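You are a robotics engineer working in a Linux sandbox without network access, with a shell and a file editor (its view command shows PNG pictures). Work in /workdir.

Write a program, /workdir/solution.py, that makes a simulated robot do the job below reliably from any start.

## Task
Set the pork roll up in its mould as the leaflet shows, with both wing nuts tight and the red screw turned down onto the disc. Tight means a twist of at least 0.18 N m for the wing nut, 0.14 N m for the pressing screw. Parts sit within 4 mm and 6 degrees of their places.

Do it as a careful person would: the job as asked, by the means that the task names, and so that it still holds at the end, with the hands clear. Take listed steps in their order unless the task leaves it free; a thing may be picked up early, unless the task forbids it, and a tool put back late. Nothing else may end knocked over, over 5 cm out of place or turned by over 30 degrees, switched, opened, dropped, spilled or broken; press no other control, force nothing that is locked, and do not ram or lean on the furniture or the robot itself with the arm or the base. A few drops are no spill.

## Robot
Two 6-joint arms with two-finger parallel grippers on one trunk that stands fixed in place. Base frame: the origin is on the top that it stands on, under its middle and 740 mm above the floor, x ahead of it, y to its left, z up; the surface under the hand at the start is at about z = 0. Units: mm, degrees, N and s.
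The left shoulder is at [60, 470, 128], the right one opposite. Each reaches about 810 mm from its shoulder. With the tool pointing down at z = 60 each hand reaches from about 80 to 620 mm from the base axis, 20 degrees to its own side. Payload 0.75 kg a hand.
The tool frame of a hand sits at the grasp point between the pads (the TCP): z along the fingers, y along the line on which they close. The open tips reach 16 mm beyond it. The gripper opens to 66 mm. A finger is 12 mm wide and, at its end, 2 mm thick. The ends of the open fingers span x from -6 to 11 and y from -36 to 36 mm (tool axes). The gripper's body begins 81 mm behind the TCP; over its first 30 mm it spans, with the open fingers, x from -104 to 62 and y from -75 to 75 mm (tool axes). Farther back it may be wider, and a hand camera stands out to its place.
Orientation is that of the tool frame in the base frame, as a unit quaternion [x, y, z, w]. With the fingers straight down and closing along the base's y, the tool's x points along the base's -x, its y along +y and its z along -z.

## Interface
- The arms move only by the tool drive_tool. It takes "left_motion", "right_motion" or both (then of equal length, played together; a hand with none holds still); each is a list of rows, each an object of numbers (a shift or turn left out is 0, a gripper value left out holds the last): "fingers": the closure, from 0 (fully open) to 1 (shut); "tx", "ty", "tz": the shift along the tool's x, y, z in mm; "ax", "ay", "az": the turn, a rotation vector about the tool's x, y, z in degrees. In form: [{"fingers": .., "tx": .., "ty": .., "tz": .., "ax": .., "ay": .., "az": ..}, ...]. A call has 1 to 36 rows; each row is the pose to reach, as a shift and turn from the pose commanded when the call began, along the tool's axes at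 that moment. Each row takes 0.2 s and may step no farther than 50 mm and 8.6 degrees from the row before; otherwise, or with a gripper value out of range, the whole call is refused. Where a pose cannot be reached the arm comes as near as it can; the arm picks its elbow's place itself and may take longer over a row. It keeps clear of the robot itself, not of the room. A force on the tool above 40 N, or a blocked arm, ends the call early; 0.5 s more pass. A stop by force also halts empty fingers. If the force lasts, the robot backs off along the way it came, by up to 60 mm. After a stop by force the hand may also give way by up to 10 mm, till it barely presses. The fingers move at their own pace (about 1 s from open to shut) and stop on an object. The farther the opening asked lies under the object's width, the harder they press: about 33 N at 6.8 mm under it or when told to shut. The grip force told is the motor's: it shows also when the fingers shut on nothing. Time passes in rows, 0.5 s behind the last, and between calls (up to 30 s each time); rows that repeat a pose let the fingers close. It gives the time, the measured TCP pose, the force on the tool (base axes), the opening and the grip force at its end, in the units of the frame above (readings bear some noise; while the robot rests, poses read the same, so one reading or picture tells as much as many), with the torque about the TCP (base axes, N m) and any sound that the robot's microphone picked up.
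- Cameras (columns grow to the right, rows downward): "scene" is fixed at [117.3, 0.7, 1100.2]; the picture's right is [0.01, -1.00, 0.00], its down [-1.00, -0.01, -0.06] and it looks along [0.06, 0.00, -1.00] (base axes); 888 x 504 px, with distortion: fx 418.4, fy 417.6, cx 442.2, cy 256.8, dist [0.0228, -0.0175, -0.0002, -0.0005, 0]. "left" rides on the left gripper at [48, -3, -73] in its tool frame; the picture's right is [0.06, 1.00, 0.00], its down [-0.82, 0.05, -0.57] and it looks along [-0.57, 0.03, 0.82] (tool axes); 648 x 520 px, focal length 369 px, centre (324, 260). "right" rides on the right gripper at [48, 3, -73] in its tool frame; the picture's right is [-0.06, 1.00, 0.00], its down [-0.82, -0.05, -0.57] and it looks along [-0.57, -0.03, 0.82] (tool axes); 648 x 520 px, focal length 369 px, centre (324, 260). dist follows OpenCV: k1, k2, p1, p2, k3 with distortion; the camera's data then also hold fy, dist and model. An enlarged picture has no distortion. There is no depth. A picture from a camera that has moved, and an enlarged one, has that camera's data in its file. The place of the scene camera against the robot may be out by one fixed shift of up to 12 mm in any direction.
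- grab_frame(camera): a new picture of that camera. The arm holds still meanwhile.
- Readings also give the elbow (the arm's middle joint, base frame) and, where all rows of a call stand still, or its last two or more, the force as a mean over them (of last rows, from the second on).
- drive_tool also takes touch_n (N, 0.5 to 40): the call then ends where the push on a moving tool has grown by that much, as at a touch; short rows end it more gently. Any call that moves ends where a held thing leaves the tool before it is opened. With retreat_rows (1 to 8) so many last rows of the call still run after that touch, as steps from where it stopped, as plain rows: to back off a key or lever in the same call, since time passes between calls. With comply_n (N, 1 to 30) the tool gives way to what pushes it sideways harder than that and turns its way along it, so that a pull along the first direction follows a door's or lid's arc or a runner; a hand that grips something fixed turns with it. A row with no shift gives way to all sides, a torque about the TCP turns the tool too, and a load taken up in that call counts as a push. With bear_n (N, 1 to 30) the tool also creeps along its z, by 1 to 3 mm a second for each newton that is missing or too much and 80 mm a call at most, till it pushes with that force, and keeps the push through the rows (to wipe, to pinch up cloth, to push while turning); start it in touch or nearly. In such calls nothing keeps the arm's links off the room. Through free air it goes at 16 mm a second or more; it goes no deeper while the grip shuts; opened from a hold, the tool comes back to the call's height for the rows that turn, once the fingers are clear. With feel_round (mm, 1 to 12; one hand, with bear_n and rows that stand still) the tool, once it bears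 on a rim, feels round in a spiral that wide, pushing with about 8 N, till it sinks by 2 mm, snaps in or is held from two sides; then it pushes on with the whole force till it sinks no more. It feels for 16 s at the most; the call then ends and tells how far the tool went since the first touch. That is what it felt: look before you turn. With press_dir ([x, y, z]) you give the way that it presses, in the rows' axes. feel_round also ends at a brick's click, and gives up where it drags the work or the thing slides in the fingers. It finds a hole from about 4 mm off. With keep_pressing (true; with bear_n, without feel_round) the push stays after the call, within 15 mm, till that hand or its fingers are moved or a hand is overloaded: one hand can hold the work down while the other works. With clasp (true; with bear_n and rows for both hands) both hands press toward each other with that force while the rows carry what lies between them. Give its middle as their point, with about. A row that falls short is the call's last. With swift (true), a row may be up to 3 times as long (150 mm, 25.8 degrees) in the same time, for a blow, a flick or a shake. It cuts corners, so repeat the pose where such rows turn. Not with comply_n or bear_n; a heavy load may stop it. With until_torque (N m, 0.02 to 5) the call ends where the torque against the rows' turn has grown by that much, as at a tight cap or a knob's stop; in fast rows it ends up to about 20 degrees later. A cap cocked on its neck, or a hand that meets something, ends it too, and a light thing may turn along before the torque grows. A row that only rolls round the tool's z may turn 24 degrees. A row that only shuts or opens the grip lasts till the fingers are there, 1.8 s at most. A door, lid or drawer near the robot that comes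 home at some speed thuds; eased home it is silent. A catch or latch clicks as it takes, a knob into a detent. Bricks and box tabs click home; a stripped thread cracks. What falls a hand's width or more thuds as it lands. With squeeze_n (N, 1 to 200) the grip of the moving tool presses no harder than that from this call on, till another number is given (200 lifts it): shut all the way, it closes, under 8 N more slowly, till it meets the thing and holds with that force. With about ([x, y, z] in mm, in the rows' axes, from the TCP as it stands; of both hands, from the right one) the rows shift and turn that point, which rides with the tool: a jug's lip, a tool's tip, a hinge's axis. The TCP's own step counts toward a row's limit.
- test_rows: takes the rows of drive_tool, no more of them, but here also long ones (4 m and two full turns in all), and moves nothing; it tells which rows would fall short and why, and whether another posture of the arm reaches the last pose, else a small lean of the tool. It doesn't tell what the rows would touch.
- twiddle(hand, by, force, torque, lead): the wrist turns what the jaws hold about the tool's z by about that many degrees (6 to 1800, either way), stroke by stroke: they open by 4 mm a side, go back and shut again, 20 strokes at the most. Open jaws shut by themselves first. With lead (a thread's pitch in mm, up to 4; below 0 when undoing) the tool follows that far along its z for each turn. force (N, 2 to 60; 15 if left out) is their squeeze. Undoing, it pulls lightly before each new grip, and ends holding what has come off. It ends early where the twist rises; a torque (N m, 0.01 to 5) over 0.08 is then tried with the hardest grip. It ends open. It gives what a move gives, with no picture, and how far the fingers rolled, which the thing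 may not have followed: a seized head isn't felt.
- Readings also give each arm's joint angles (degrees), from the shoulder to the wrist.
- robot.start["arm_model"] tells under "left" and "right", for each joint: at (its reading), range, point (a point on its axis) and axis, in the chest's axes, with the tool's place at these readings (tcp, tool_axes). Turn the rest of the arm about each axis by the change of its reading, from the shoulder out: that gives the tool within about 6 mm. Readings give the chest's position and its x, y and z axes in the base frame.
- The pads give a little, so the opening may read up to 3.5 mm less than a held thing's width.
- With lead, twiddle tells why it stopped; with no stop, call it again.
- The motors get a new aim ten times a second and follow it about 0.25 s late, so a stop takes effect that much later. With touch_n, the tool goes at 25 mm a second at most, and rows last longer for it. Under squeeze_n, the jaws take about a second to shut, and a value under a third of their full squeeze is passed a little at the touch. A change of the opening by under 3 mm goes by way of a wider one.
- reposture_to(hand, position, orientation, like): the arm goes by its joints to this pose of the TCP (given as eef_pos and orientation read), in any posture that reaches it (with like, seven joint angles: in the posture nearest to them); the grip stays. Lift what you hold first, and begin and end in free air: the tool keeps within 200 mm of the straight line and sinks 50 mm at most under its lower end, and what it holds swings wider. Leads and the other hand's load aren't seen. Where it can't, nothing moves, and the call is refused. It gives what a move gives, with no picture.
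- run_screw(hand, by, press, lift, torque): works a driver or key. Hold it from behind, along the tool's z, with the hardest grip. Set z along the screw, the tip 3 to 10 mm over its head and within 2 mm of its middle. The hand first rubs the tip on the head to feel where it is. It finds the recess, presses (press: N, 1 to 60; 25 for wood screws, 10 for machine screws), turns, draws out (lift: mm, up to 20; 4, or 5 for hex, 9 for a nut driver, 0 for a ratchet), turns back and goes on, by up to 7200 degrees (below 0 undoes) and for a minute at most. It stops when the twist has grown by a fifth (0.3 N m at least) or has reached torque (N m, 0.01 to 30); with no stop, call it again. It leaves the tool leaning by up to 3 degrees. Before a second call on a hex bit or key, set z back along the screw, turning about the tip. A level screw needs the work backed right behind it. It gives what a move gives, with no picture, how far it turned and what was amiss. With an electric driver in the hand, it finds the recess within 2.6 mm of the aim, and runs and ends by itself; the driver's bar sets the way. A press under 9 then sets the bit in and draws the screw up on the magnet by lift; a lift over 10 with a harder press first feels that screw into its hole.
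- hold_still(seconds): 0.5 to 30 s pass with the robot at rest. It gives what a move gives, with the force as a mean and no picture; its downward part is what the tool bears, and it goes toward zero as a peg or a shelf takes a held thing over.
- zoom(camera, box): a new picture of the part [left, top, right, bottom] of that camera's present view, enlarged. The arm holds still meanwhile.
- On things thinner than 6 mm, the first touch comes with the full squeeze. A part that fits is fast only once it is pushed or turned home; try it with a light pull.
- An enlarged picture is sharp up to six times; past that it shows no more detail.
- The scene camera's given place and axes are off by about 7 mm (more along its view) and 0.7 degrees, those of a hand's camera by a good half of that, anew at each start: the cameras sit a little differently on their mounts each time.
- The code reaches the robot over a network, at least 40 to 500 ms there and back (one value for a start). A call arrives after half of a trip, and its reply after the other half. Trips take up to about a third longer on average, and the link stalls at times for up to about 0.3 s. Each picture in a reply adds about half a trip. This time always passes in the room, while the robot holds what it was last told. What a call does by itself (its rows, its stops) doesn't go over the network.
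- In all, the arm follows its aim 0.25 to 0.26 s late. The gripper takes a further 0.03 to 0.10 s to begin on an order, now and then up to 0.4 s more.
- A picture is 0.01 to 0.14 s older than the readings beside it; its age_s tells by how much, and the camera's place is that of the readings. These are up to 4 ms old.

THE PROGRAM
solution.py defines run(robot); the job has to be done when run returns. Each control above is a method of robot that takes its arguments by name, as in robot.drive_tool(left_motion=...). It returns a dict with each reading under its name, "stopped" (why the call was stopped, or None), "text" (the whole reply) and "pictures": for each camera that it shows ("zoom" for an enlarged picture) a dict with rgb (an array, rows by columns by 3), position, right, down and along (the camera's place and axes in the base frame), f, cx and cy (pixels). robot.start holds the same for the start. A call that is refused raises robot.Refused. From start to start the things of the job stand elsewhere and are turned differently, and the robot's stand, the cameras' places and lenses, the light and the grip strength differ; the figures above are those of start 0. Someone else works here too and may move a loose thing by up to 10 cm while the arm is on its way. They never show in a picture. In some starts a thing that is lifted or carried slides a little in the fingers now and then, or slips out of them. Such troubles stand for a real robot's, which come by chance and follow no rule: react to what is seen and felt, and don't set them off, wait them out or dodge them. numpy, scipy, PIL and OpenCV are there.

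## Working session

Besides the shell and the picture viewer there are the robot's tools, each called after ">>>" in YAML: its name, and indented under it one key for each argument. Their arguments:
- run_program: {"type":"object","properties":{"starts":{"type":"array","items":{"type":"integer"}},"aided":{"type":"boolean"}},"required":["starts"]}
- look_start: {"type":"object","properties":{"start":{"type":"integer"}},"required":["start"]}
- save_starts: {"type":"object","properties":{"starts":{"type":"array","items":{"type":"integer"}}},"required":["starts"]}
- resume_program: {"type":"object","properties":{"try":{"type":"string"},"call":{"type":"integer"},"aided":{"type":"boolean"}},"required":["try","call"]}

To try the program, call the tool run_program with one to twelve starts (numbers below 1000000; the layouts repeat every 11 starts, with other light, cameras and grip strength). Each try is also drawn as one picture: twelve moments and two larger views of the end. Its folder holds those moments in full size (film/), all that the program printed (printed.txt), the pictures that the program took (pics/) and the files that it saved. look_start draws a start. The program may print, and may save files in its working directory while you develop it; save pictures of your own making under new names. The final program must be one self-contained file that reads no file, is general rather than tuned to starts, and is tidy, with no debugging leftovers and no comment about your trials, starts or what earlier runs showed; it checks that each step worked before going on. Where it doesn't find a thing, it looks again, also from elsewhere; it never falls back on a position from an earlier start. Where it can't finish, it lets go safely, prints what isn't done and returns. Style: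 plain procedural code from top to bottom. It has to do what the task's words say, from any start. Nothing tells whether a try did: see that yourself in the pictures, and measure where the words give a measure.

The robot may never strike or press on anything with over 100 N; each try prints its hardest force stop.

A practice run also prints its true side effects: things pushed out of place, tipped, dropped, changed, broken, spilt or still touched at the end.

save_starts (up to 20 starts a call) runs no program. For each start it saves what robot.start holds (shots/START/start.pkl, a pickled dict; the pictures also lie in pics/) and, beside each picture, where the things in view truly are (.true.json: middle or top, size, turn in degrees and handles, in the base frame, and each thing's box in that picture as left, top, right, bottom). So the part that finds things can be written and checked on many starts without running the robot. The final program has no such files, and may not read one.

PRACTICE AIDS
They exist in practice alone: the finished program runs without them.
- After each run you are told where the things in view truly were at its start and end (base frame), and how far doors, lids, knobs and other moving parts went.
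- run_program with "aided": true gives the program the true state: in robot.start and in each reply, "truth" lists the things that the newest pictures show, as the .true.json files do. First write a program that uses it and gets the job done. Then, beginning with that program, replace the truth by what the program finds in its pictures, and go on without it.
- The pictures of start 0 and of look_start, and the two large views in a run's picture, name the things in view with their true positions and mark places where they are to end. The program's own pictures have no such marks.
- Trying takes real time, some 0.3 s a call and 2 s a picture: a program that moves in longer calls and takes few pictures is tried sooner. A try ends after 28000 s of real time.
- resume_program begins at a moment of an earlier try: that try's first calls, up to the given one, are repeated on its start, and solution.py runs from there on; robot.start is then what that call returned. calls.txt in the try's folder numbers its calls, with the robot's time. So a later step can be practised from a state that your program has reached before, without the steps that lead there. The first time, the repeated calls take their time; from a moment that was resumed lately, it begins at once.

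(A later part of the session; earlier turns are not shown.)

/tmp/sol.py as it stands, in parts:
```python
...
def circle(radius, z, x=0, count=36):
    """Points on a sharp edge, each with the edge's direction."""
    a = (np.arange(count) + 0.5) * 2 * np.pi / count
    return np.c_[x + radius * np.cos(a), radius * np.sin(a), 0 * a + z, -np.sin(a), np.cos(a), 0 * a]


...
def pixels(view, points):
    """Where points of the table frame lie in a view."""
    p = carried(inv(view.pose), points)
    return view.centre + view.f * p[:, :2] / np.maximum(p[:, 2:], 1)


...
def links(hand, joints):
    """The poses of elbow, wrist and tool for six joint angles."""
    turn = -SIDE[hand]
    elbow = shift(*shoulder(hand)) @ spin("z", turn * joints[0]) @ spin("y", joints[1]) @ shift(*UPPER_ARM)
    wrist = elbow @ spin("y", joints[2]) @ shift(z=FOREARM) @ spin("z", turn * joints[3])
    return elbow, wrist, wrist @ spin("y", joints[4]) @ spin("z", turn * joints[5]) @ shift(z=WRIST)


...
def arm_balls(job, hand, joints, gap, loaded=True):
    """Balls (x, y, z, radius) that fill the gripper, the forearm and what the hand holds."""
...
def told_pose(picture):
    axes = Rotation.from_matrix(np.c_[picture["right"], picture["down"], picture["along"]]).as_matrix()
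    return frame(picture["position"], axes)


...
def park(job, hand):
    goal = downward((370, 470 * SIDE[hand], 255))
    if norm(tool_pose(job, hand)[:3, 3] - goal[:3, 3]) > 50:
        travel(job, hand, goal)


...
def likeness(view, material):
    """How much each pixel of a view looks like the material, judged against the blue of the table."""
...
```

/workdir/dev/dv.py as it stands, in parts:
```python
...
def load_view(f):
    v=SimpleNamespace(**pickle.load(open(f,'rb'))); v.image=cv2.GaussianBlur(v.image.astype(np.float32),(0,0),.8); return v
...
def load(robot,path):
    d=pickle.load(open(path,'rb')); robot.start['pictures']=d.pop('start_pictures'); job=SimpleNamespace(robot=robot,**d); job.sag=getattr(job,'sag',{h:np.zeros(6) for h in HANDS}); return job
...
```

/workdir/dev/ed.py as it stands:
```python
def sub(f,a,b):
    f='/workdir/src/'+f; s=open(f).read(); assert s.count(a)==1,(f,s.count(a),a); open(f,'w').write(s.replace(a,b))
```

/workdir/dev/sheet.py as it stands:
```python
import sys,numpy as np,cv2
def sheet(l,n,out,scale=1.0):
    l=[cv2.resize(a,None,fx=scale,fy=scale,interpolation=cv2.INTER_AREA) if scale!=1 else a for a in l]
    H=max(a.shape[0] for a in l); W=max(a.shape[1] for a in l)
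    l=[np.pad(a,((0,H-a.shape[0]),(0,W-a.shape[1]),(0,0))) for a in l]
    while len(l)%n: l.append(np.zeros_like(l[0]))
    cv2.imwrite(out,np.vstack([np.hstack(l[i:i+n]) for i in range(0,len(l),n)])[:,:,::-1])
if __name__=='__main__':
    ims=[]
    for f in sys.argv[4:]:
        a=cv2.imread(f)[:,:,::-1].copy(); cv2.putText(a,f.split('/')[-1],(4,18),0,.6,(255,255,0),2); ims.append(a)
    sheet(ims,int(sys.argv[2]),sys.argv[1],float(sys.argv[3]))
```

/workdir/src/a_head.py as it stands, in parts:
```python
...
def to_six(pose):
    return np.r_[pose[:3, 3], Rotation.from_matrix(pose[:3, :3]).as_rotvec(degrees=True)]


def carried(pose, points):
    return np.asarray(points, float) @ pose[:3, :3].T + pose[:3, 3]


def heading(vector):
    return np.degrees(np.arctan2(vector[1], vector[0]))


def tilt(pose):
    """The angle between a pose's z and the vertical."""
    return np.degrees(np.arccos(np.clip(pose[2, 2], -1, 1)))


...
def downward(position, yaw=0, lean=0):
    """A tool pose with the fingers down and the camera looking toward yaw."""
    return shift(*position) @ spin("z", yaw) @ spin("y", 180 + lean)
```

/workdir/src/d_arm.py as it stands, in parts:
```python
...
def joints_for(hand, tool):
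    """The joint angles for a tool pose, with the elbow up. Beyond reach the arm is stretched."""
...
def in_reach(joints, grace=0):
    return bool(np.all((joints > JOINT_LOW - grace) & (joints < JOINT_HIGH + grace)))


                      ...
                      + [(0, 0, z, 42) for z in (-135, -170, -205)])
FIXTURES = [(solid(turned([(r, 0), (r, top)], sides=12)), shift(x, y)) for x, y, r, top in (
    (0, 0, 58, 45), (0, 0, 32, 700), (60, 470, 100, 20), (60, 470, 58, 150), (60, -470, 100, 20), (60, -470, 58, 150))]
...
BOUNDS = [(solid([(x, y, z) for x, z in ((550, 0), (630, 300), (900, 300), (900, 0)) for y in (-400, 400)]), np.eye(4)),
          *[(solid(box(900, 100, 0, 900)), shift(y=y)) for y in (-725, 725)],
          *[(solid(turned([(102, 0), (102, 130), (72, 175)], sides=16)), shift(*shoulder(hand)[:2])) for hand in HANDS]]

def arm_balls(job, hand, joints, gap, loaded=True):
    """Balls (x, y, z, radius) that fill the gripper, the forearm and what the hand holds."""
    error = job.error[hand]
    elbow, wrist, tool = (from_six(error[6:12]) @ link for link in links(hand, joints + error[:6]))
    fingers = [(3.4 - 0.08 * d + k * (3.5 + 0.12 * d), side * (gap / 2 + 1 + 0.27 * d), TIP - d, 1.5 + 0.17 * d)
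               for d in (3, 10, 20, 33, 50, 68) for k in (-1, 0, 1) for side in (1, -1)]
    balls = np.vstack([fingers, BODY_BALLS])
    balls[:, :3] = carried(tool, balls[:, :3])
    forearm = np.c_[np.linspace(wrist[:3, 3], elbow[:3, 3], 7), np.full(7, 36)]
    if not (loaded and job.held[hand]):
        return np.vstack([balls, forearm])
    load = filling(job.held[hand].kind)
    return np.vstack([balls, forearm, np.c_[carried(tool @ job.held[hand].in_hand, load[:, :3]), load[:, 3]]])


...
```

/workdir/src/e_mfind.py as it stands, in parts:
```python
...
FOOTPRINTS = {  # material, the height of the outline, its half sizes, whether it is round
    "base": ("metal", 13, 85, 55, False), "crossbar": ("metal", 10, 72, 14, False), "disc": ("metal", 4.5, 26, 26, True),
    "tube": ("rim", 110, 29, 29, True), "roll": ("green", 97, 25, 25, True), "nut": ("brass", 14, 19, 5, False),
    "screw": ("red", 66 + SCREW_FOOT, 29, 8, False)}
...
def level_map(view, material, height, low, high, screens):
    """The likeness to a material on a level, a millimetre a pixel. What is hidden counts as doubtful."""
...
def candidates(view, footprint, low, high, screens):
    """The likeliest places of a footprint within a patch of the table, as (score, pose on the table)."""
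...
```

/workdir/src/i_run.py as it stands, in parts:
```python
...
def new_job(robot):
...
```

```bash
cd /workdir; d=runs/047_start6846; ls $d/views | head -5; grep -n "spot\|stood" $d/log.txt | cut -c1-150; grep -h "spot base" runs/047_start*/log.txt runs/044_start*/log.txt | cut -c1-100; grep -h SHORT runs/047_start10179/log.txt; cat > dev/t50.py <<'E'
import sys; sys.path.insert(0,'/workdir/dev')
from dv import *
from sheet import sheet
ims=[]
for f in sys.argv[1:]:
    v=load_view(f)
    ims.append(np.clip(v.image,0,255).astype(np.uint8)); ims.append(np.dstack([(likeness(v,'metal')*255).astype(np.uint8)]*3))
sheet(ims,2,'/workdir/v/a.png',0.8)
E
python3 dev/t50.py $d/views/0004.pkl runs/047_start10179/views/0004.pkl
```

```text
0003.pkl
0004.pkl
0005.pkl
0006.pkl
0007.pkl
5:[15] spot base 1.17 0.74 n101 244,-56 t0 | 0.59 0.22 n339 313,-53 t0
76:[60] spot base 1.26 0.82 n97 248,-59 t0 | 0.45 0.12 n292 311,-60 t0
77:[60] base stood [-3.64  0.17  0.    0.    0.   -0.18]
82:[74] spot base 1.16 0.71 n98 248,-59 t0 | 0.45 0.12 n303 312,-57 t0
153:[119] spot base 1.25 0.81 n99 249,-60 t0 | 0.44 0.11 n296 313,-59 t0
154:[119] base stood [-3.37  0.13  0.    0.    0.   -0.14]
159:[133] spot base 1.25 0.82 n98 250,-60 t0 | 0.45 0.12 n294 313,-61 t0
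228:[168] spot base 1.31 0.98 n147 239,-78 t0
229:[168] base stood [ 14.36 -10.96   0.     0.     0.     1.02]
[5] spot base 0.79 0.30 n320 238,-101 t0 | 0.61 0.23 n320 238,-133 t0
[5] spot base 1.91 0.97 n315 238,-49 t0 | 1.00 0.40 n316 238,-67 t0 | 0.89 0.33 n316 238,-25 t0
[42] spot base 0.79 0.27 n320 240,-104 t0 | 0.66 0.25 n322 240,-121 t0 | 0.46 0.13 n310 268,-100 t0
[42] spot base 1.91 0.97 n315 240,-59 t0 | 1.00 0.41 n316 240,-77 t0 | 0.98 0.42 n316 240,-39 t0
[5] spot base 0.66 0.17 n318 262,-98 t0 | 0.57 0.18 n319 262,-125 t0 | 0.60 0.21 n312 292,-96 t0
[5] spot base 1.77 0.86 n314 263,-65 t0 | 0.88 0.31 n314 263,-43 t0 | 0.74 0.20 n314 262,-89 t0
[42] spot base 0.63 0.18 n317 243,-98 t0 | 0.54 0.19 n319 243,-124 t0
[42] spot base 1.79 0.87 n314 243,-58 t0 | 0.86 0.29 n314 242,-36 t0 | 0.78 0.24 n314 242,-78 t0
[5] spot base 0.82 0.32 n313 231,-96 t0 | 0.61 0.22 n313 231,-123 t0
[5] spot base 1.87 0.89 n314 231,-59 t0 | 0.93 0.37 n313 231,-84 t0 | 0.86 0.30 n315 231,-31 t0
[42] spot base 0.82 0.32 n313 240,-94 t0 | 0.62 0.24 n312 240,-121 t0
[42] spot base 1.87 0.90 n314 240,-59 t0 | 0.93 0.36 n313 240,-84 t0 | 0.89 0.33 n315 240,-31 t0
[5] spot base 0.85 0.33 n310 230,-100 t0 | 0.70 0.28 n311 231,-120 t0 | 0.66 0.25 n306 260,-98 t0
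[5] spot base 1.94 0.99 n309 231,-67 t0 | 0.93 0.37 n309 231,-93 t0 | 0.87 0.31 n310 231,-43 t0
[40] spot base 0.80 0.30 n310 243,-98 t0 | 0.65 0.26 n310 243,-123 t0 | 0.61 0.25 n306 272,-91 t0
[40] spot base 1.93 0.98 n309 243,-61 t0 | 0.91 0.35 n309 243,-84 t0 | 0.87 0.31 n309 243,-35 t0
[5] spot base 0.85 0.29 n314 258,-100 t0 | 0.67 0.22 n317 258,-122 t0 | 0.65 0.25 n306 287,-102 t0
[5] spot base 1.91 0.96 n311 258,-71 t0 | 0.90 0.33 n312 258,-95 t0 | 0.82 0.26 n313 259,-45 t0
[40] spot base 0.77 0.26 n315 246,-98 t0 | 0.62 0.22 n318 246,-123 t0 | 0.56 0.20 n309 271,-96 t0
[40] spot base 1.92 0.97 n311 246,-60 t0 | 0.90 0.33 n312 246,-84 t0 | 0.81 0.25 n314 247,-38 t0
[15] spot base 1.17 0.74 n101 244,-56 t0 | 0.59 0.22 n339 313,-53 t0
[60] spot base 1.26 0.82 n97 248,-59 t0 | 0.45 0.12 n292 311,-60 t0
[74] spot base 1.16 0.71 n98 248,-59 t0 | 0.45 0.12 n303 312,-57 t0
[119] spot base 1.25 0.81 n99 249,-60 t0 | 0.44 0.11 n296 313,-59 t0
[133] spot base 1.25 0.82 n98 250,-60 t0 | 0.45 0.12 n294 313,-61 t0
[168] spot base 1.31 0.98 n147 239,-78 t0
[5] spot base 0.91 0.35 n312 251,-102 t0 | 0.73 0.28 n313 251,-127 t0 | 0.69 0.27 n305 280,-105 t0
[5] spot base 1.92 0.94 n314 251,-75 t0 | 0.89 0.33 n314 251,-102 t0 | 0.86 0.30 n315 251,-48 t0
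[40] spot base 0.86 0.37 n312 244,-93 t0 | 0.71 0.32 n314 244,-123 t0 | 0.54 0.20 n305 274,-98 t0
[40] spot base 1.91 0.93 n314 244,-60 t0 | 0.91 0.34 n314 244,-88 t0 | 0.92 0.36 n315 244,-30 t0
[5] spot base 1.93 0.99 n311 252,40 t0 | 0.90 0.33 n314 253,67 t0 | 0.90 0.35 n313 252,19 t0
[5] spot base 0.64 0.22 n266 253,98 t0
[42] spot base 1.92 0.98 n311 237,41 t0 | 0.91 0.34 n314 237,68 t0 | 0.91 0.35 n313 237,20 t0
[42] spot base 0.63 0.20 n264 237,100 t0
[5] spot base 1.90 0.97 n317 242,36 t0 | 0.94 0.35 n318 242,56 t0 | 0.95 0.40 n316 243,15 t0
[5] spot base 0.65 0.22 n319 241,99 t0
[42] spot base 1.90 0.97 n317 234,42 t0 | 0.95 0.36 n318 233,62 t0 | 0.94 0.39 n315 234,22 t0
[42] spot base 0.68 0.22 n316 233,98 t0 | 0.57 0.23 n323 232,133 t0
[5] spot base 1.96 0.99 n320 234,47 t0 | 0.87 0.30 n321 234,74 t0 | 0.92 0.36 n320 234,23 t0
[5] spot base 0.76 0.32 n316 234,100 t0 | 0.55 0.21 n316 234,129 t0
[42] spot base 1.96 0.99 n320 237,38 t0 | 0.92 0.36 n319 237,10 t0 | 0.85 0.29 n320 237,64 t0
[42] spot base 0.65 0.26 n315 237,99 t0
[4] spot base 1.80 0.86 n310 232,22 t0 | 0.90 0.33 n313 232,50 t0 | 0.90 0.34 n311 232,-4 t0
[4] spot base 0.56 0.21 n315 232,106 t0
[41] spot base 1.79 0.85 n310 236,40 t0 | 0.88 0.30 n313 236,67 t0 | 0.90 0.34 n311 236,14 t0
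[41] spot base 0.72 0.29 n316 236,95 t0
[5] spot base 1.85 0.90 n315 231,26 t0 | 0.94 0.39 n316 231,3 t0 | 0.88 0.33 n315 230,53 t0
[5] spot base 0.58 0.22 n309 230,100 t0
[42] spot base 1.85 0.89 n315 236,40 t0 | 0.91 0.36 n316 235,18 t0 | 0.86 0.31 n315 235,64 t0
[42] spot base 0.69 0.28 n309 235,102 t0
[5] spot base 1.95 0.97 n319 249,55 t0 | 0.91 0.34 n318 248,82 t0 | 0.89 0.32 n319 249,34 t0
[5] spot base 0.78 0.29 n318 248,101 t0 | 0.64 0.26 n318 248,123 t0
[42] spot base 1.96 0.98 n319 234,43 t0 | 0.88 0.32 n318 234,70 t0 | 0.88 0.32 n319 234,21 t0
[42] spot base 0.73 0.30 n318 234,101 t0
[5] spot base 1.89 0.93 n310 245,44 t0 | 0.89 0.34 n310 245,17 t0 | 0.88 0.33 n314 245,70 t0
[5] spot base 0.71 0.29 n314 245,99 t0
[42] spot base 1.89 0.93 n311 236,40 t0 | 0.92 0.36 n310 235,17 t0 | 0.89 0.33 n314 235,66 t0
[42] spot base 0.69 0.28 n314 235,96 t0
[5] spot base 1.83 0.90 n309 235,36 t0 | 0.90 0.36 n309 236,13 t0 | 0.84 0.31 n310 235,59 t0
[5] spot base 0.55 0.19 n311 235,100 t0
[42] spot base 1.84 0.90 n309 234,44 t0 | 0.98 0.44 n308 234,24 t0 | 0.84 0.31 n310 234,67 t0
[42] spot base 0.60 0.21 n311 233,100 t0
[5] spot base 0.79 0.30 n322 241,-94 t0 | 0.64 0.26 n323 241,-124 t0
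[5] spot base 1.88 0.92 n310 241,-59 t0 | 0.89 0.33 n310 241,-36 t0 | 0.90 0.34 n310 241,-79 t0
[42] spot base 0.79 0.29 n322 244,-96 t0 | 0.65 0.26 n323 244,-125 t0
[42] spot base 1.89 0.92 n310 244,-60 t0 | 0.87 0.31 n310 244,-31 t0 | 0.91 0.35 n310 244,-80 t0
[5] spot base 1.93 0.96 n318 248,31 t0 | 0.93 0.37 n318 247,54 t0 | 0.90 0.35 n317 248,4 t0
[5] spot base 0.63 0.25 n322 247,101 t0
[42] spot base 1.93 0.96 n318 237,39 t0 | 0.91 0.36 n319 236,62 t0 | 0.90 0.34 n316 237,13 t0
[42] spot base 0.66 0.28 n320 236,99 t0
[5] spot base 1.93 0.95 n312 238,53 t0 | 0.93 0.36 n313 237,75 t0 | 0.92 0.36 n312 237,28 t0
[5] spot base 0.77 0.30 n311 238,104 t0 | 0.63 0.27 n310 238,128 t0
[42] spot base 1.93 0.95 n311 238,43 t0 | 0.91 0.35 n313 238,66 t0 | 0.92 0.36 n312 238,23 t0
[42] spot base 0.75 0.32 n311 238,100 t0
[5] spot base 1.85 0.91 n311 236,63 t0 | 0.91 0.35 n311 235,40 t0 | 0.87 0.32 n312 236,88 t0
[5] spot base 0.80 0.28 n311 235,93 t0 | 0.68 0.27 n313 236,127 t0 | 0.66 0.30 n306 207,94 t0
[42] spot base 1.84 0.90 n310 242,39 t0 | 0.92 0.36 n310 241,12 t0 | 0.86 0.30 n309 242,64 t0
[42] spot base 0.68 0.27 n312 243,100 t0
[127] SHORT left [ 44.7 -17.6 149.1   7.5  61.9  23.8] [ 44.66 -14.85 150.65   7.88  58.37  23.36] , approached as far as the arm can: row 4 (row 4: the arm would meet the robot's body; short by 5.0 mm and 0.0 degrees)
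```

View /workdir/v/a.png

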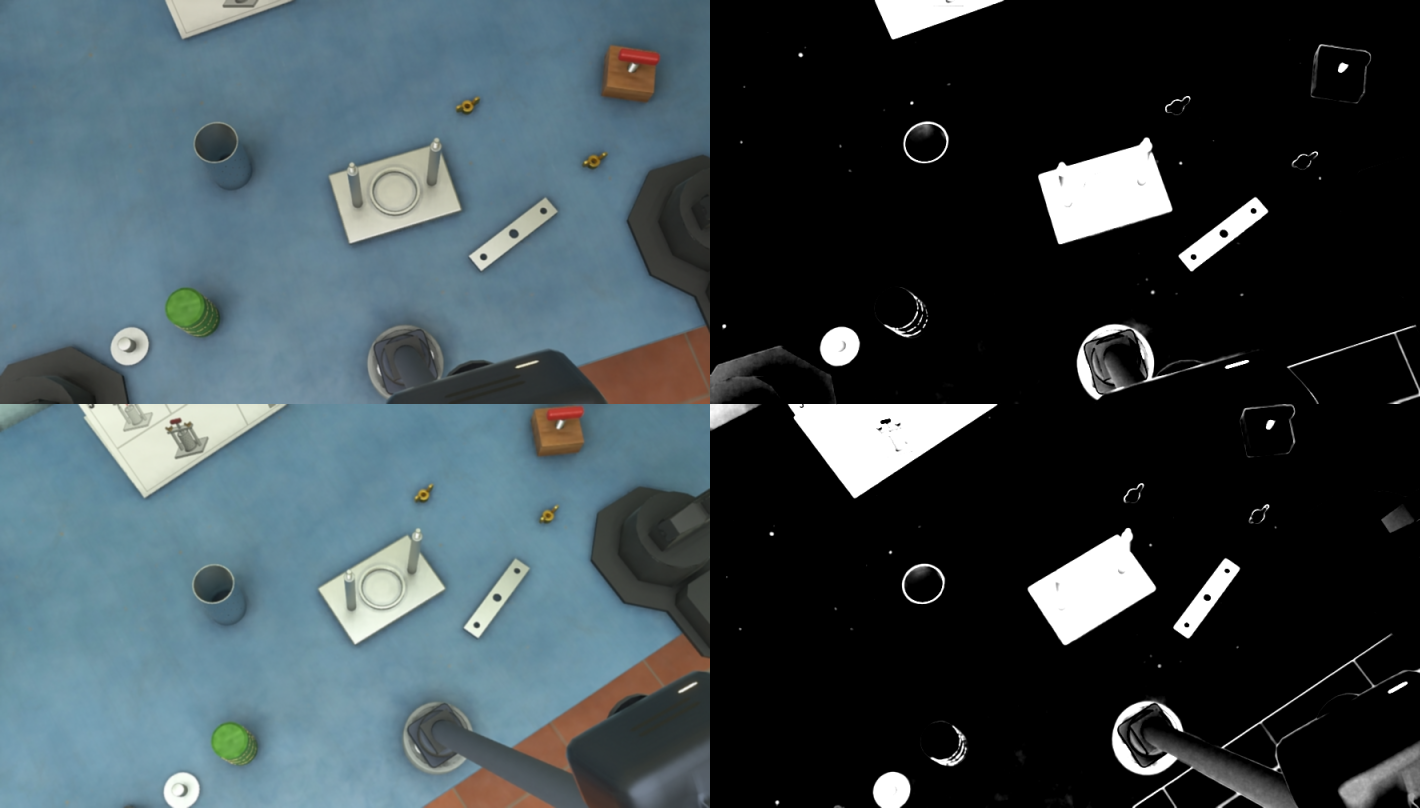

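```bash
cd /workdir; cat > dev/t51.py <<'E'
import sys; sys.path.insert(0,'/workdir/dev')
from dv import *
from sheet import sheet
v=load_view(sys.argv[1]); print(v.pose,v.f,v.centre)
low,high=np.array([-20,-250]),np.array([540,250])
m=level_map(v,'metal',13,low,high,FIXTURES); print(m.shape)
print([(s,p[:2,3]) for s,p in candidates(v,FOOTPRINTS['base'],low,high,FIXTURES)])
print(v.things)
for b,p in FIXTURES: 
    u=pixels(v,carried(p,b.corners)); print(u.min(0),u.max(0),carried(inv(v.pose)@p,b.corners)[:,2].min())
sheet([np.dstack([(m*255).astype(np.uint8)]*3)],1,'/workdir/v/a.png')
E
python3 dev/t51.py runs/047_start6846/views/0004.pkl; sed -n 60,110p src/e_mfind.py | head -5; grep -n "log(" src/e_mfind.py
```

```text
[[  -0.3    -0.91    0.3  -115.7 ]
 [  -0.95    0.29   -0.09   43.  ]
 [  -0.     -0.31   -0.95 1071.3 ]
 [   0.      0.      0.      1.  ]] 969.7 [496.4 258.2]
(560, 500)
[]
[('base', None), ('block', None), ('tube', None), ('roll', None), ('disc', None), ('crossbar', None), ('nut', None), ('nut', None), ('screw', None)]
[447.98 396.35] [556.4  508.88] 996.4214908649061
[433.72 181.09] [588.86 484.63] 381.54091102298196
[-41.25 441.65] [156.05 636.62] 980.9619596447172
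[-70.18 467.91] [117.28 596.46] 870.0784016486887
[787.42 194.39] [969.35 362.99] 1069.4198045777177
[823.59 184.39] [987.19 327.42] 958.536246581689
    """The likeness to a material on a level, a millimetre a pixel. What is hidden counts as doubtful."""
    grid = np.mgrid[low[0]:high[0], low[1]:high[1]].transpose(1, 2, 0)
    spots = pixels(view, np.c_[grid.reshape(-1, 2), np.full(grid.size // 2, height)]).reshape(grid.shape).astype(np.float32) - 0.5
    free = np.ones(view.image.shape[:2], np.uint8)
    for body, place in [*screens, *view.screens]:
50:    logs = np.log(view.image + 6)
136:    log("spot", kind, " | ".join("%.2f %.2f n%d %d,%d t%d" % (m.merit, m.share, m.count, *m.pose[:2, 3], tilt(m.pose)) for m in matches)) if astray and matches else None
```

View /workdir/v/a.png

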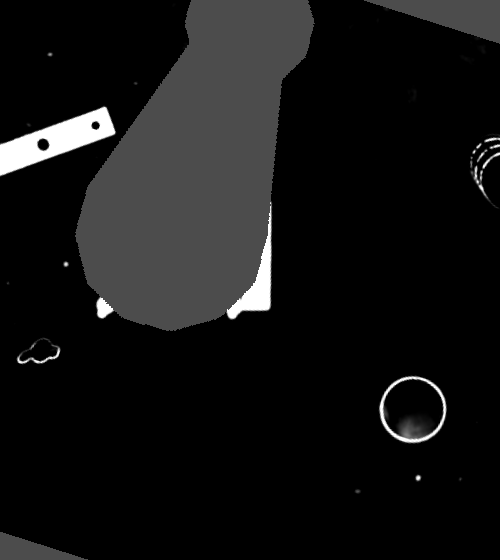

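```bash
cd /workdir; cat > dev/t52.py <<'E'
import glob,json,numpy as np
np.set_printoptions(precision=0,suppress=True,linewidth=200)
P={}
for f in glob.glob('/workdir/runs/*/pics/000_scene.json')+glob.glob('/workdir/shots/*/pics/*scene.json'):
    if 'true' in f: continue
    j=json.load(open(f)); s=f.split('/')[3].split('start')[-1]
    P[int(s)]=(j,f)
print(list(P.values())[0][0])
A=np.array([(s,*j['position']) for s,(j,f) in P.items()]); print(len(A),A.min(0),A.max(0))
print(A[np.argsort(A[:,1])][:12]); print(A[np.argsort(A[:,1])][-4:])
E
python3 dev/t52.py; ls shots | head -50 | tr '\n' ' '
```

```text
{'position': [173.6, 95.3, 1067.2], 'right': [-0.8695, -0.4939, 0.0], 'down': [-0.4867, 0.8569, -0.17], 'along': [0.084, -0.1478, -0.9854], 'f': 451.8, 'cx': 442.2, 'cy': 256.8, 'fy': 451.0, 'dist': [0.0228, -0.0175, -0.0002, -0.0005, 0], 'model': 'radial', 'age_s': 0.115}
79 [   0. -230. -298.  986.] [13512.   184.   417.  1461.]
[[   18.  -230.   158.  1358.]
 [13512.  -141.  -118.  1437.]
 [ 6846.  -116.    43.  1071.]
 [   36.  -110.    31.   998.]
 [ 9068.  -103.  -167.  1445.]
 [   13.   -90.   -28.  1319.]
 [ 1301.   -89.  -242.  1346.]
 [ 7957.   -70.  -187.  1452.]
 [10179.   -61.   166.  1070.]
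 [   60.   -59.    91.  1013.]
 [  209.   -53.   147.  1038.]
 [   47.   -52.  -298.  1342.]]
[[   3.  174.   95. 1067.]
 [ 101.  182.  -71. 1020.]
 [  46.  183.  126. 1022.]
 [  58.  184.   17. 1071.]]
0 1 10 11 12 13 14 15 16 17 18 19 2 3 4 5 6 7 8 9 
```

```bash
cd /workdir; cat > dev/t53.py <<'E'
import sys; sys.path.insert(0,'/workdir/dev')
from dv import *
from sheet import sheet
import json
ims=[]
lean=float(sys.argv[1]); top=float(sys.argv[2])
for s in map(int,sys.argv[3:]):
    f=(glob.glob(f'/workdir/shots/{s}/pics/*scene.json')+glob.glob(f'/workdir/runs/*_start{s}/pics/000_scene.json'))[0]
    j=json.load(open(f)); im=cv2.imread(f[:-4]+'png')[:,:,::-1].copy()
    v=SimpleNamespace(pose=told_pose(j),f=j['f'],centre=np.array([j['cx'],j['cy']]))
    for z in range(0,int(top)+1,100):
        u=pixels(v,[(0,0,z),(-z*np.tan(np.radians(lean)),0,z)]).astype(int)
        cv2.circle(im,tuple(map(int,u[0])),2,(255,255,0),-1); cv2.circle(im,tuple(map(int,u[1])),2,(255,0,255),-1)
    cv2.putText(im,f"{s} {j['position']}",(4,18),0,.6,(255,255,0),2); ims.append(im)
sheet(ims,2,'/workdir/v/a.png',0.85)
E
python3 dev/t53.py 15 700 18 13512 6846 36 47 209
```

```text
(no output)
```

View /workdir/v/a.png

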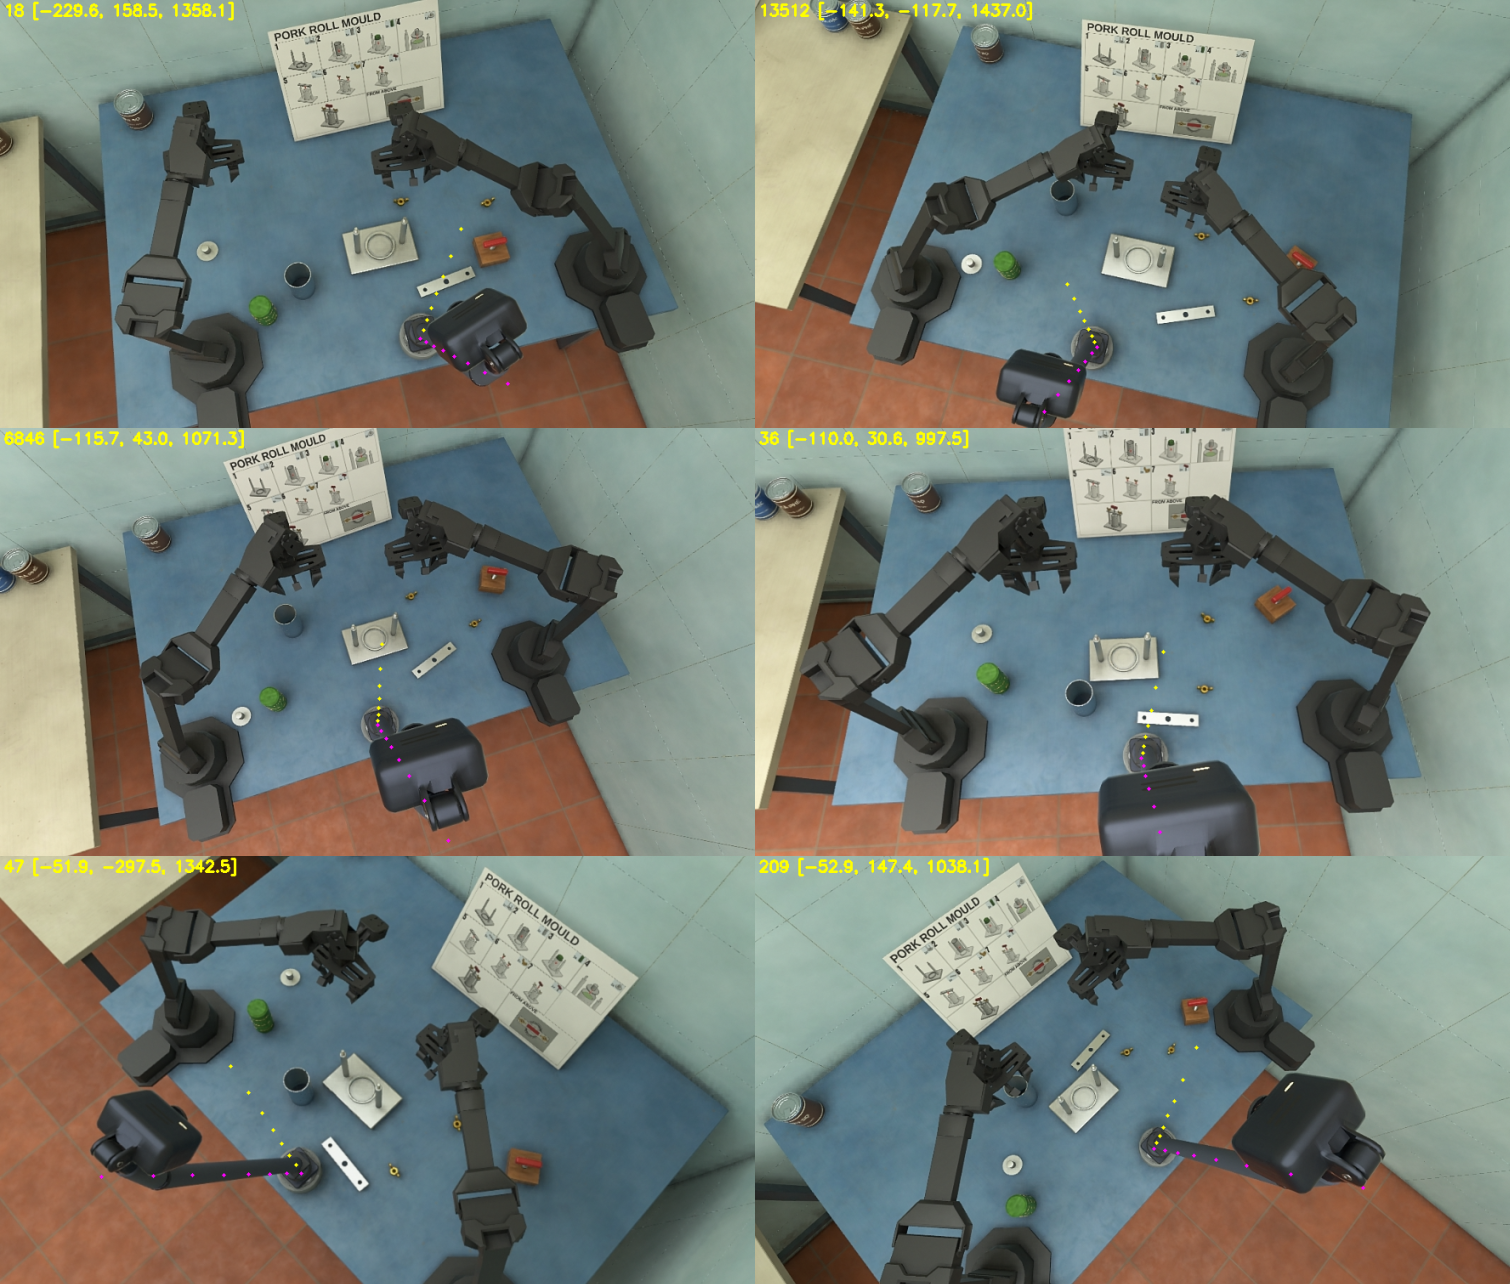

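```bash
cd /workdir; grep -h SHORT runs/0{3,4}*/log.txt | cut -c1-220; grep -n "SHORT" -B8 -A3 runs/047_start10179/log.txt | cut -c1-220; cat > dev/t54.py <<'E'
import sys; sys.path.insert(0,'/workdir/dev')
from dv import *
job=SimpleNamespace(error={h:np.zeros(18) for h in HANDS},held={h:None for h in HANDS})
for q in ([44.7,-17.6,149.1,7.5,61.9,23.8],[44.66,-14.85,150.65,7.88,58.37,23.36]):
    q=np.array(q); B=arm_balls(job,'left',q,32); T=links('left',q)[2]; print(T[:3,3],tilt(T),heading(T[:,0]))
    body,place=BOUNDS[3]; near=(B[:,:3]-place[:3,3])
    d=(near@body.planes[:,:3].T+body.planes[:,3]).max(1)-B[:,3]
    for i in np.argsort(d)[:4]: print(i,d[i],near[i],np.hypot(*near[i,:2]),B[i,3],carried(inv(T),B[i,:3]))
E
python3 dev/t54.py
```

```text
[127] SHORT left [ 44.7 -17.6 149.1   7.5  61.9  23.8] [ 44.66 -14.85 150.65   7.88  58.37  23.36] , approached as far as the arm can: row 4 (row 4: the arm would meet the robot's body; short by 5.0 mm and 0.0 degrees)
[123] SHORT left [ 44.5 -17.4 149.1   7.7  61.9  23.7] [ 44.05 -14.63 150.6    7.88  58.47  22.54] , approached as far as the arm can: row 4 (row 4: the arm would meet the robot's body; short by 5.0 mm and 0.0 degrees)
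[121] SHORT left [ 45.1 -17.3 149.4   7.6  61.   24.4] [ 44.86 -14.7  150.34   7.98  58.77  23.47] , approached as far as the arm can: row 4 (row 4: the arm would meet the robot's body; short by 3.0 mm and 0.0 degrees)
[104] SHORT left [ 44.2 -17.1 149.1   8.1  61.7  23.7] [ 44.72 -14.9  150.44   8.01  58.71  24.13] , approached as far as the arm can: row 5 (row 5: the arm would meet the robot's body; short by 5.0 mm and 0.0 degrees)
132-[118] fine base view 118 share 0.89 258 moved [ 0.09  0.02  0.66 -0.05  0.04  0.  ] at [239.76 -58.66   0.66] tilt 0.06
133-[118] mould moved [ 0.14 -0.19  0.  ] 0.00
134-[118] sits roll view 118 share 0.82 45 moved [ 1.4   0.5  -0.6   0.23 -0.53 29.33] at [241.57 -61.98  14.4 ] tilt 0.57
135-[118] DONE done2 clock 263.5 real 346
136-[118] plan disc left 13.0 lean 15 None None
137-[119] way left 18 60 3 2
138-[121] measure disc view 121 share 0.91 164 moved [-1.31  2.33  0.82  0.   -0.    0.  ] at [136.45 353.14   1.13] tilt 0.00
139-[124] measure disc view 124 share 0.89 148 moved [-0.62  0.1   0.47  0.01 -0.    0.  ] at [135.88 353.39   1.6 ] tilt 0.01
140:[127] SHORT left [ 44.7 -17.6 149.1   7.5  61.9  23.8] [ 44.66 -14.85 150.65   7.88  58.37  23.36] , approached as far as the arm can: row 4 (row 4: the arm would meet the robot's body; short by 5.0 mm and 0.0 degree
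141-right_eef_pos: [366.3, -472.1,
142-[127] TROUBLE the left hand was stopped: the arm fell short
143-[130] way left 18 60 3 2
[147.45 351.06  39.89] 165.26751426748947 163.45444490544986
50 10.364020766683424 [  59.5  -111.07  126.1 ] 125.99939223332609 15.0 [ 50.   0. -76.]
49 18.09402490778598 [117.11 -62.56 134.18] 132.77632946655245 14.0 [ 12.  63. -94.]
34 19.029425217533344 [101.17 -86.42  92.52] 133.05307065163265 13.06 [  9.62  35.36 -51.7 ]
28 19.78479954300758 [ 96.09 -89.88  74.9 ] 131.56833127488758 10.0 [  8.9  30.5 -33.7]
[144.91 353.26  25.49] 164.57264156950234 163.7571364166347
50 8.290820576216987 [  57.79 -109.71  112.04] 124.00352686622675 15.0 [ 50.  -0. -76.]
49 15.751879179744094 [115.3  -61.06 119.97] 130.47056679571364 14.0 [ 12.  63. -94.]
34 16.253552838353073 [ 99.03 -84.62  78.26] 130.25973691923502 13.06 [  9.62  35.36 -51.7 ]
28 16.801194004040397 [ 93.79 -87.94  60.67] 128.57059755172193 10.0 [  8.9  30.5 -33.7]
```

```bash
cd /workdir; python3 - <<'E'
import sys; sys.path.insert(0,'dev')
from ed import sub
import re
t=open('src/d_arm.py').read()
i=t.index('FIXTURES = ['); j=t.index('def arm_balls'); print(t[i:j])
E
cat > solution.py <<'E'
import sys; sys.path.insert(0,'/workdir/dev')
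from dv import *
def run(robot):
    job=new_job(robot); dice=np.random.default_rng(1); out=[]
    for h in HANDS: park(job,h)
    h='left'
    while len(out)<900:
        a=np.radians(dice.uniform(-110,10)); r=dice.uniform(105,215)
        g=downward((60+r*np.cos(a),470+r*np.sin(a),dice.choice([18,30,45,75,105])),dice.uniform(0,360),dice.uniform(-30,30))
        q=joints_for(h,g)
        if not in_reach(q): continue
        B=arm_balls(job,h,q,40); body,place=BOUNDS[3]; near=B[:,:3]-place[:3,3]
        d=((near@body.planes[:,:3].T+body.planes[:,3]).max(1)-B[:,3]).min()
        if not -15<d<30: continue
        row=dict(zip(("tx","ty","tz","ax","ay","az"),to_six(inv(job.aim[h])@g).round(3).tolist()))
        try: t=robot.test_rows(left_motion=[row])['text']
        except robot.Refused as e: t='REF '+str(e)
        out.append((g,q,t))
    pickle.dump(out,open('guard.pkl','wb'))
E
```

```text
FIXTURES = [(solid(turned([(r, 0), (r, top)], sides=12)), shift(x, y)) for x, y, r, top in (
    (0, 0, 58, 45), (0, 0, 32, 700), (60, 470, 100, 20), (60, 470, 58, 150), (60, -470, 100, 20), (60, -470, 58, 150))]
# The hands keep off the leaflet, the walls and the zone that the robot guards round each shoulder.
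BOUNDS = [(solid([(x, y, z) for x, z in ((550, 0), (630, 300), (900, 300), (900, 0)) for y in (-400, 400)]), np.eye(4)),
          *[(solid(box(900, 100, 0, 900)), shift(y=y)) for y in (-725, 725)],
          *[(solid(turned([(102, 0), (102, 130), (72, 175)], sides=16)), shift(*shoulder(hand)[:2])) for hand in HANDS]]
```

>>> run_program:
  starts: [4]
  aided: true

```text
start 4: the program ran to its end; ended at 59 s after 902 calls; force stops 0; side effects: none; picture: runs/048_start4/film.png
truly, at the start (base frame, mm): mould tube middle [348.0, 158.0, 55.0], turned -122.0 degrees; wrapped pork roll middle [145.0, 249.0, 50.0], turned -92.0 degrees; pressing disc middle [139.0, 352.0, 13.0], turned -75.0 degrees; mould crossbar middle [131.0, -204.0, 5.0], turned -70.0 degrees; wing nut middle [339.0, -206.0, 12.0], turned -81.0 degrees; wing nut middle [200.0, -354.0, 12.0], turned -83.0 degrees; pressing screw middle [314.0, -455.0, 44.0], turned -117.0 degrees; mould base middle [240.0, -60.0, 83.0], turned -90.0 degrees; screw block middle [314.0, -455.0, 18.0], turned -117.0 degrees; leaflet middle [698.0, -21.0, 133.0], turned -85.0 degrees
truly, at the end (base frame, mm): mould tube middle [348.0, 158.0, 55.0], turned -122.0 degrees; wrapped pork roll middle [145.0, 249.0, 50.0], turned -92.0 degrees; pressing disc middle [139.0, 352.0, 13.0], turned -75.0 degrees; mould crossbar middle [131.0, -204.0, 5.0], turned -70.0 degrees; wing nut middle [339.0, -206.0, 12.0], turned -81.0 degrees; wing nut middle [200.0, -354.0, 12.0], turned -83.0 degrees; pressing screw middle [314.0, -455.0, 44.0], turned -117.0 degrees; screw block middle [314.0, -455.0, 18.0], turned -117.0 degrees; peppercorn tin middle [755.0, 490.0, 43.0], turned -112.0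 degrees
```

```bash
cd /workdir; cat > dev/t55.py <<'E'
import sys; sys.path.insert(0,'/workdir/dev')
from dv import *
import re,collections
out=pickle.load(open('/workdir/runs/048_start4/guard.pkl','rb'))
print(collections.Counter(re.sub(r'-?[\d.]+','#',t)[:110] for g,q,t in out).most_common(6))
job=SimpleNamespace(error={h:np.zeros(18) for h in HANDS},held={h:None for h in HANDS})
R=[]
for g,q,t in out:
    B=arm_balls(job,'left',q,40); body,place=BOUNDS[3]; near=B[:,:3]-place[:3,3]
    d=((near@body.planes[:,:3].T+body.planes[:,3]).max(1)-B[:,3]); i=d.argmin()
    grp='finger' if i<36 else 'rail' if i<50 else 'cam' if i==50 else 'back' if i<54 else 'wrist' if i<57 else 'fore'
    R.append((grp,d[i],"body" in t or "itself" in t or 'meet' in t,near[i,2]))
for grp in sorted({r[0] for r in R}):
    s=grp+': '
    for lo in range(-15,30,5):
        x=[r[2] for r in R if r[0]==grp and lo<=r[1]<lo+5]; s+=f' {lo}:{sum(x)}/{len(x)}'
    print(s)
E
python3 dev/t55.py
```

```text
[('every row is in reach', 592), ("left hand would fall short: row # (row #: the arm would meet the robot's body; short by # mm and # degrees; no", 191), ('left hand would fall short: row # (row #: joint # at its end (# is at the shoulder); short by # mm and # degre', 85), ("left hand would fall short: row # (row #: the arm would meet the robot's body; short by # mm and # degrees; an", 32)]
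back:  -15:6/24 -10:5/15 -5:1/14 0:2/11 5:1/14 10:1/13 15:1/12 20:0/13 25:0/13
cam:  -15:9/20 -10:6/24 -5:5/18 0:8/25 5:0/18 10:1/17 15:0/18 20:0/23 25:1/15
finger:  -15:14/28 -10:18/33 -5:11/29 0:7/31 5:4/20 10:5/22 15:3/25 20:1/18 25:0/21
rail:  -15:32/36 -10:25/35 -5:18/43 0:13/36 5:9/43 10:8/40 15:1/45 20:2/40 25:0/38
wrist:  -15:0/0 -10:4/4 -5:1/1 0:0/1 5:0/0 10:0/1 15:0/1 20:0/1 25:0/1
```

```bash
cd /workdir; cat > dev/t56.py <<'E'
import sys; sys.path.insert(0,'/workdir/dev')
from dv import *
import re
from scipy.optimize import minimize
out=[o for o in pickle.load(open('/workdir/runs/048_start4/guard.pkl','rb')) if 'at its end' not in o[2]]
G=np.array([o[0] for o in out]); y=np.array(["body" in o[2] for o in out]); Q=np.array([o[1] for o in out])
def room(p,K):
    s=p[2:].reshape(K,4); P=np.einsum('nij,kj->nki',G[:,:3,:3],s[:,:3])+G[:,None,:3,3]-(60,470,0)
    z=P[...,2]; dz=z-np.clip(z,p[0],p[1])
    return (np.sqrt(P[...,0]**2+P[...,1]**2+dz**2)-s[:,3]).min(1)
def loss(p,K,w): return np.logaddexp(0,np.where(y,1,-1)*room(p,K)/w).sum()
rng=np.random.default_rng(0)
for K in (1,2,3,4,5):
    best=None
    for t in range(6):
        p=np.r_[20,100,np.c_[rng.normal(0,25,K),rng.normal(0,25,K),rng.uniform(-150,0,K),np.full(K,135)].ravel()]
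        for w in (8,3): p=minimize(loss,p,args=(K,w),method='BFGS',options={'maxiter':150}).x
        e=((room(p,K)<0)!=y).sum()
        if best is None or e<best[0]: best=(e,p)
    print(K,best[0],len(y),best[1][:2].round(),best[1][2:].reshape(K,4).round().tolist())
E
python3 dev/t56.py
```

```text
1 120 815 [20. 27.] [[-9.0, 1.0, -61.0, 184.0]]
2 94 815 [20. 26.] [[-11.0, -10.0, -72.0, 183.0], [-2.0, 29.0, -30.0, 152.0]]
3 78 815 [20. 27.] [[-12.0, -1.0, -140.0, 202.0], [-3.0, 30.0, -30.0, 151.0], [-3.0, -32.0, -48.0, 157.0]]
4 78 815 [20. 27.] [[-136.0, 104.0, -73.0, 43.0], [-3.0, 30.0, -30.0, 151.0], [-4.0, -30.0, -51.0, 159.0], [48.0, 8.0, -104.0, 137.0]]
5 76 815 [20. 27.] [[-3.0, -32.0, -48.0, 156.0], [-74.0, -0.0, -139.0, 170.0], [-13.0, -10.0, -50.0, 113.0], [-3.0, 30.0, -30.0, 151.0], [37.0, 7.0, -106.0, 147.0]]
```

```bash
cd /workdir; cat > dev/t56.py <<'E'
import sys; sys.path.insert(0,'/workdir/dev')
from dv import *
import re
from scipy.optimize import minimize
out=[o for o in pickle.load(open('/workdir/runs/048_start4/guard.pkl','rb')) if 'at its end' not in o[2] and '; an' not in o[2]]
G=np.array([o[0] for o in out]); y=np.array(["body" in o[2] for o in out]); Q=np.array([o[1] for o in out])
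def room(p,K):
    s=p[6:].reshape(K,4); P=np.einsum('nij,kj->nki',G[:,:3,:3],s[:,:3])+G[:,None,:3,3]-(60,470,0)
    a=norm(P-(p[4],0,p[0]),axis=2); b=norm(P-(p[5],0,p[1]),axis=2)+p[2]
    return (np.minimum(a,b)-s[:,3]).min(1)
def loss(p,K,w): return np.logaddexp(0,np.where(y,1,-1)*room(p,K)/w).sum()
rng=np.random.default_rng(0)
for K in (2,3,4,5,6):
    best=None
    for t in range(8):
        p=np.r_[20,130,20,0,0,0,np.c_[rng.normal(0,25,K),rng.normal(0,25,K),rng.uniform(-150,0,K),np.full(K,145)].ravel()]
        for w in (8,3): p=minimize(loss,p,args=(K,w),method='BFGS',options={'maxiter':150}).x
        e=((room(p,K)<0)!=y).sum()
        if best is None or e<best[0]: best=(e,p)
    print(K,best[0],len(y),best[1][:6].round(),best[1][6:].reshape(K,4).round().tolist())
E
python3 dev/t56.py
```

```text
Still running in the background as job /tmp/bash_jobs.1000/858453818286 (pid 10200).
```

```bash
cat /tmp/bash_jobs.1000/858453818286/stdout; nproc; cd /workdir; sed -n 25,45p src/i_run.py; sed -n 52,66p src/f_mould.py; cat dev/ed.py
```

```text
2

def get_bearings(job):
    """Finds the base, calibrates both arms on it, makes sure that it stood still meanwhile, and finds the parts."""
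    for thing in job.things:
        thing.pose, thing.fitted = None, False
    job.base.pose = find_base(job)
    for hand in ("right", "left"):
        calibrate(job, hand)
        if hand == "right":
            anchor_to_robot(job, hand)
        log(hand, len(job.sightings[hand]), job.error[hand], job.base.pose[:3, 3])
        park(job, hand)
    before = job.base.pose
    after = turned_like("base", find_base(job), before)
    log("base stood", to_six(inv(before) @ after))
    if norm(corners_of(job.base, after) - corners_of(job.base), axis=1).max() > 3:
        raise Trouble("the base was moved while the arms took their bearings")
    job.base.fitted = True
    survey(job, job.parts)
    nuts = sorted((thing for thing in job.parts if thing.kind == "nut"), key=lambda nut: nut.pose[1, 3])
    nuts[0].post, nuts[1].post = sorted((-POST_X, POST_X), key=lambda x: x * job.base.pose[1, 0])


def sits(job, view, thing):
    """Measures a part on the mould. Tells whether the view shows it at rest in its place."""
    seat, screens = seat_for(job, thing), bodies(job, [thing])
    doubt = [1.5, 1.5, 0.7, 0.5, 0.5, 0.01 if thing.kind in ROUND else 4]
    result = fit([view], SHAPES[thing.kind], upright(thing.pose, seat.rest), doubt, screens, (5, 4, 3, 2))
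    note(job, "sits", thing, view, result, screens, upright(seat.pose, seat.rest))
    if result.share < 0.3 or norm(result.pose[:3, 3] - upright(seat.pose, seat.rest)[:3, 3]) > 4 or tilt(result.pose) > 6:
        return False
    top = result.pose @ shift(z=GRIPS[thing.kind].top)
    thing.pose = upright(top, seat.rest)
    return True


def sub(f,a,b):
    f='/workdir/src/'+f; s=open(f).read(); assert s.count(a)==1,(f,s.count(a),a); open(f,'w').write(s.replace(a,b))
```

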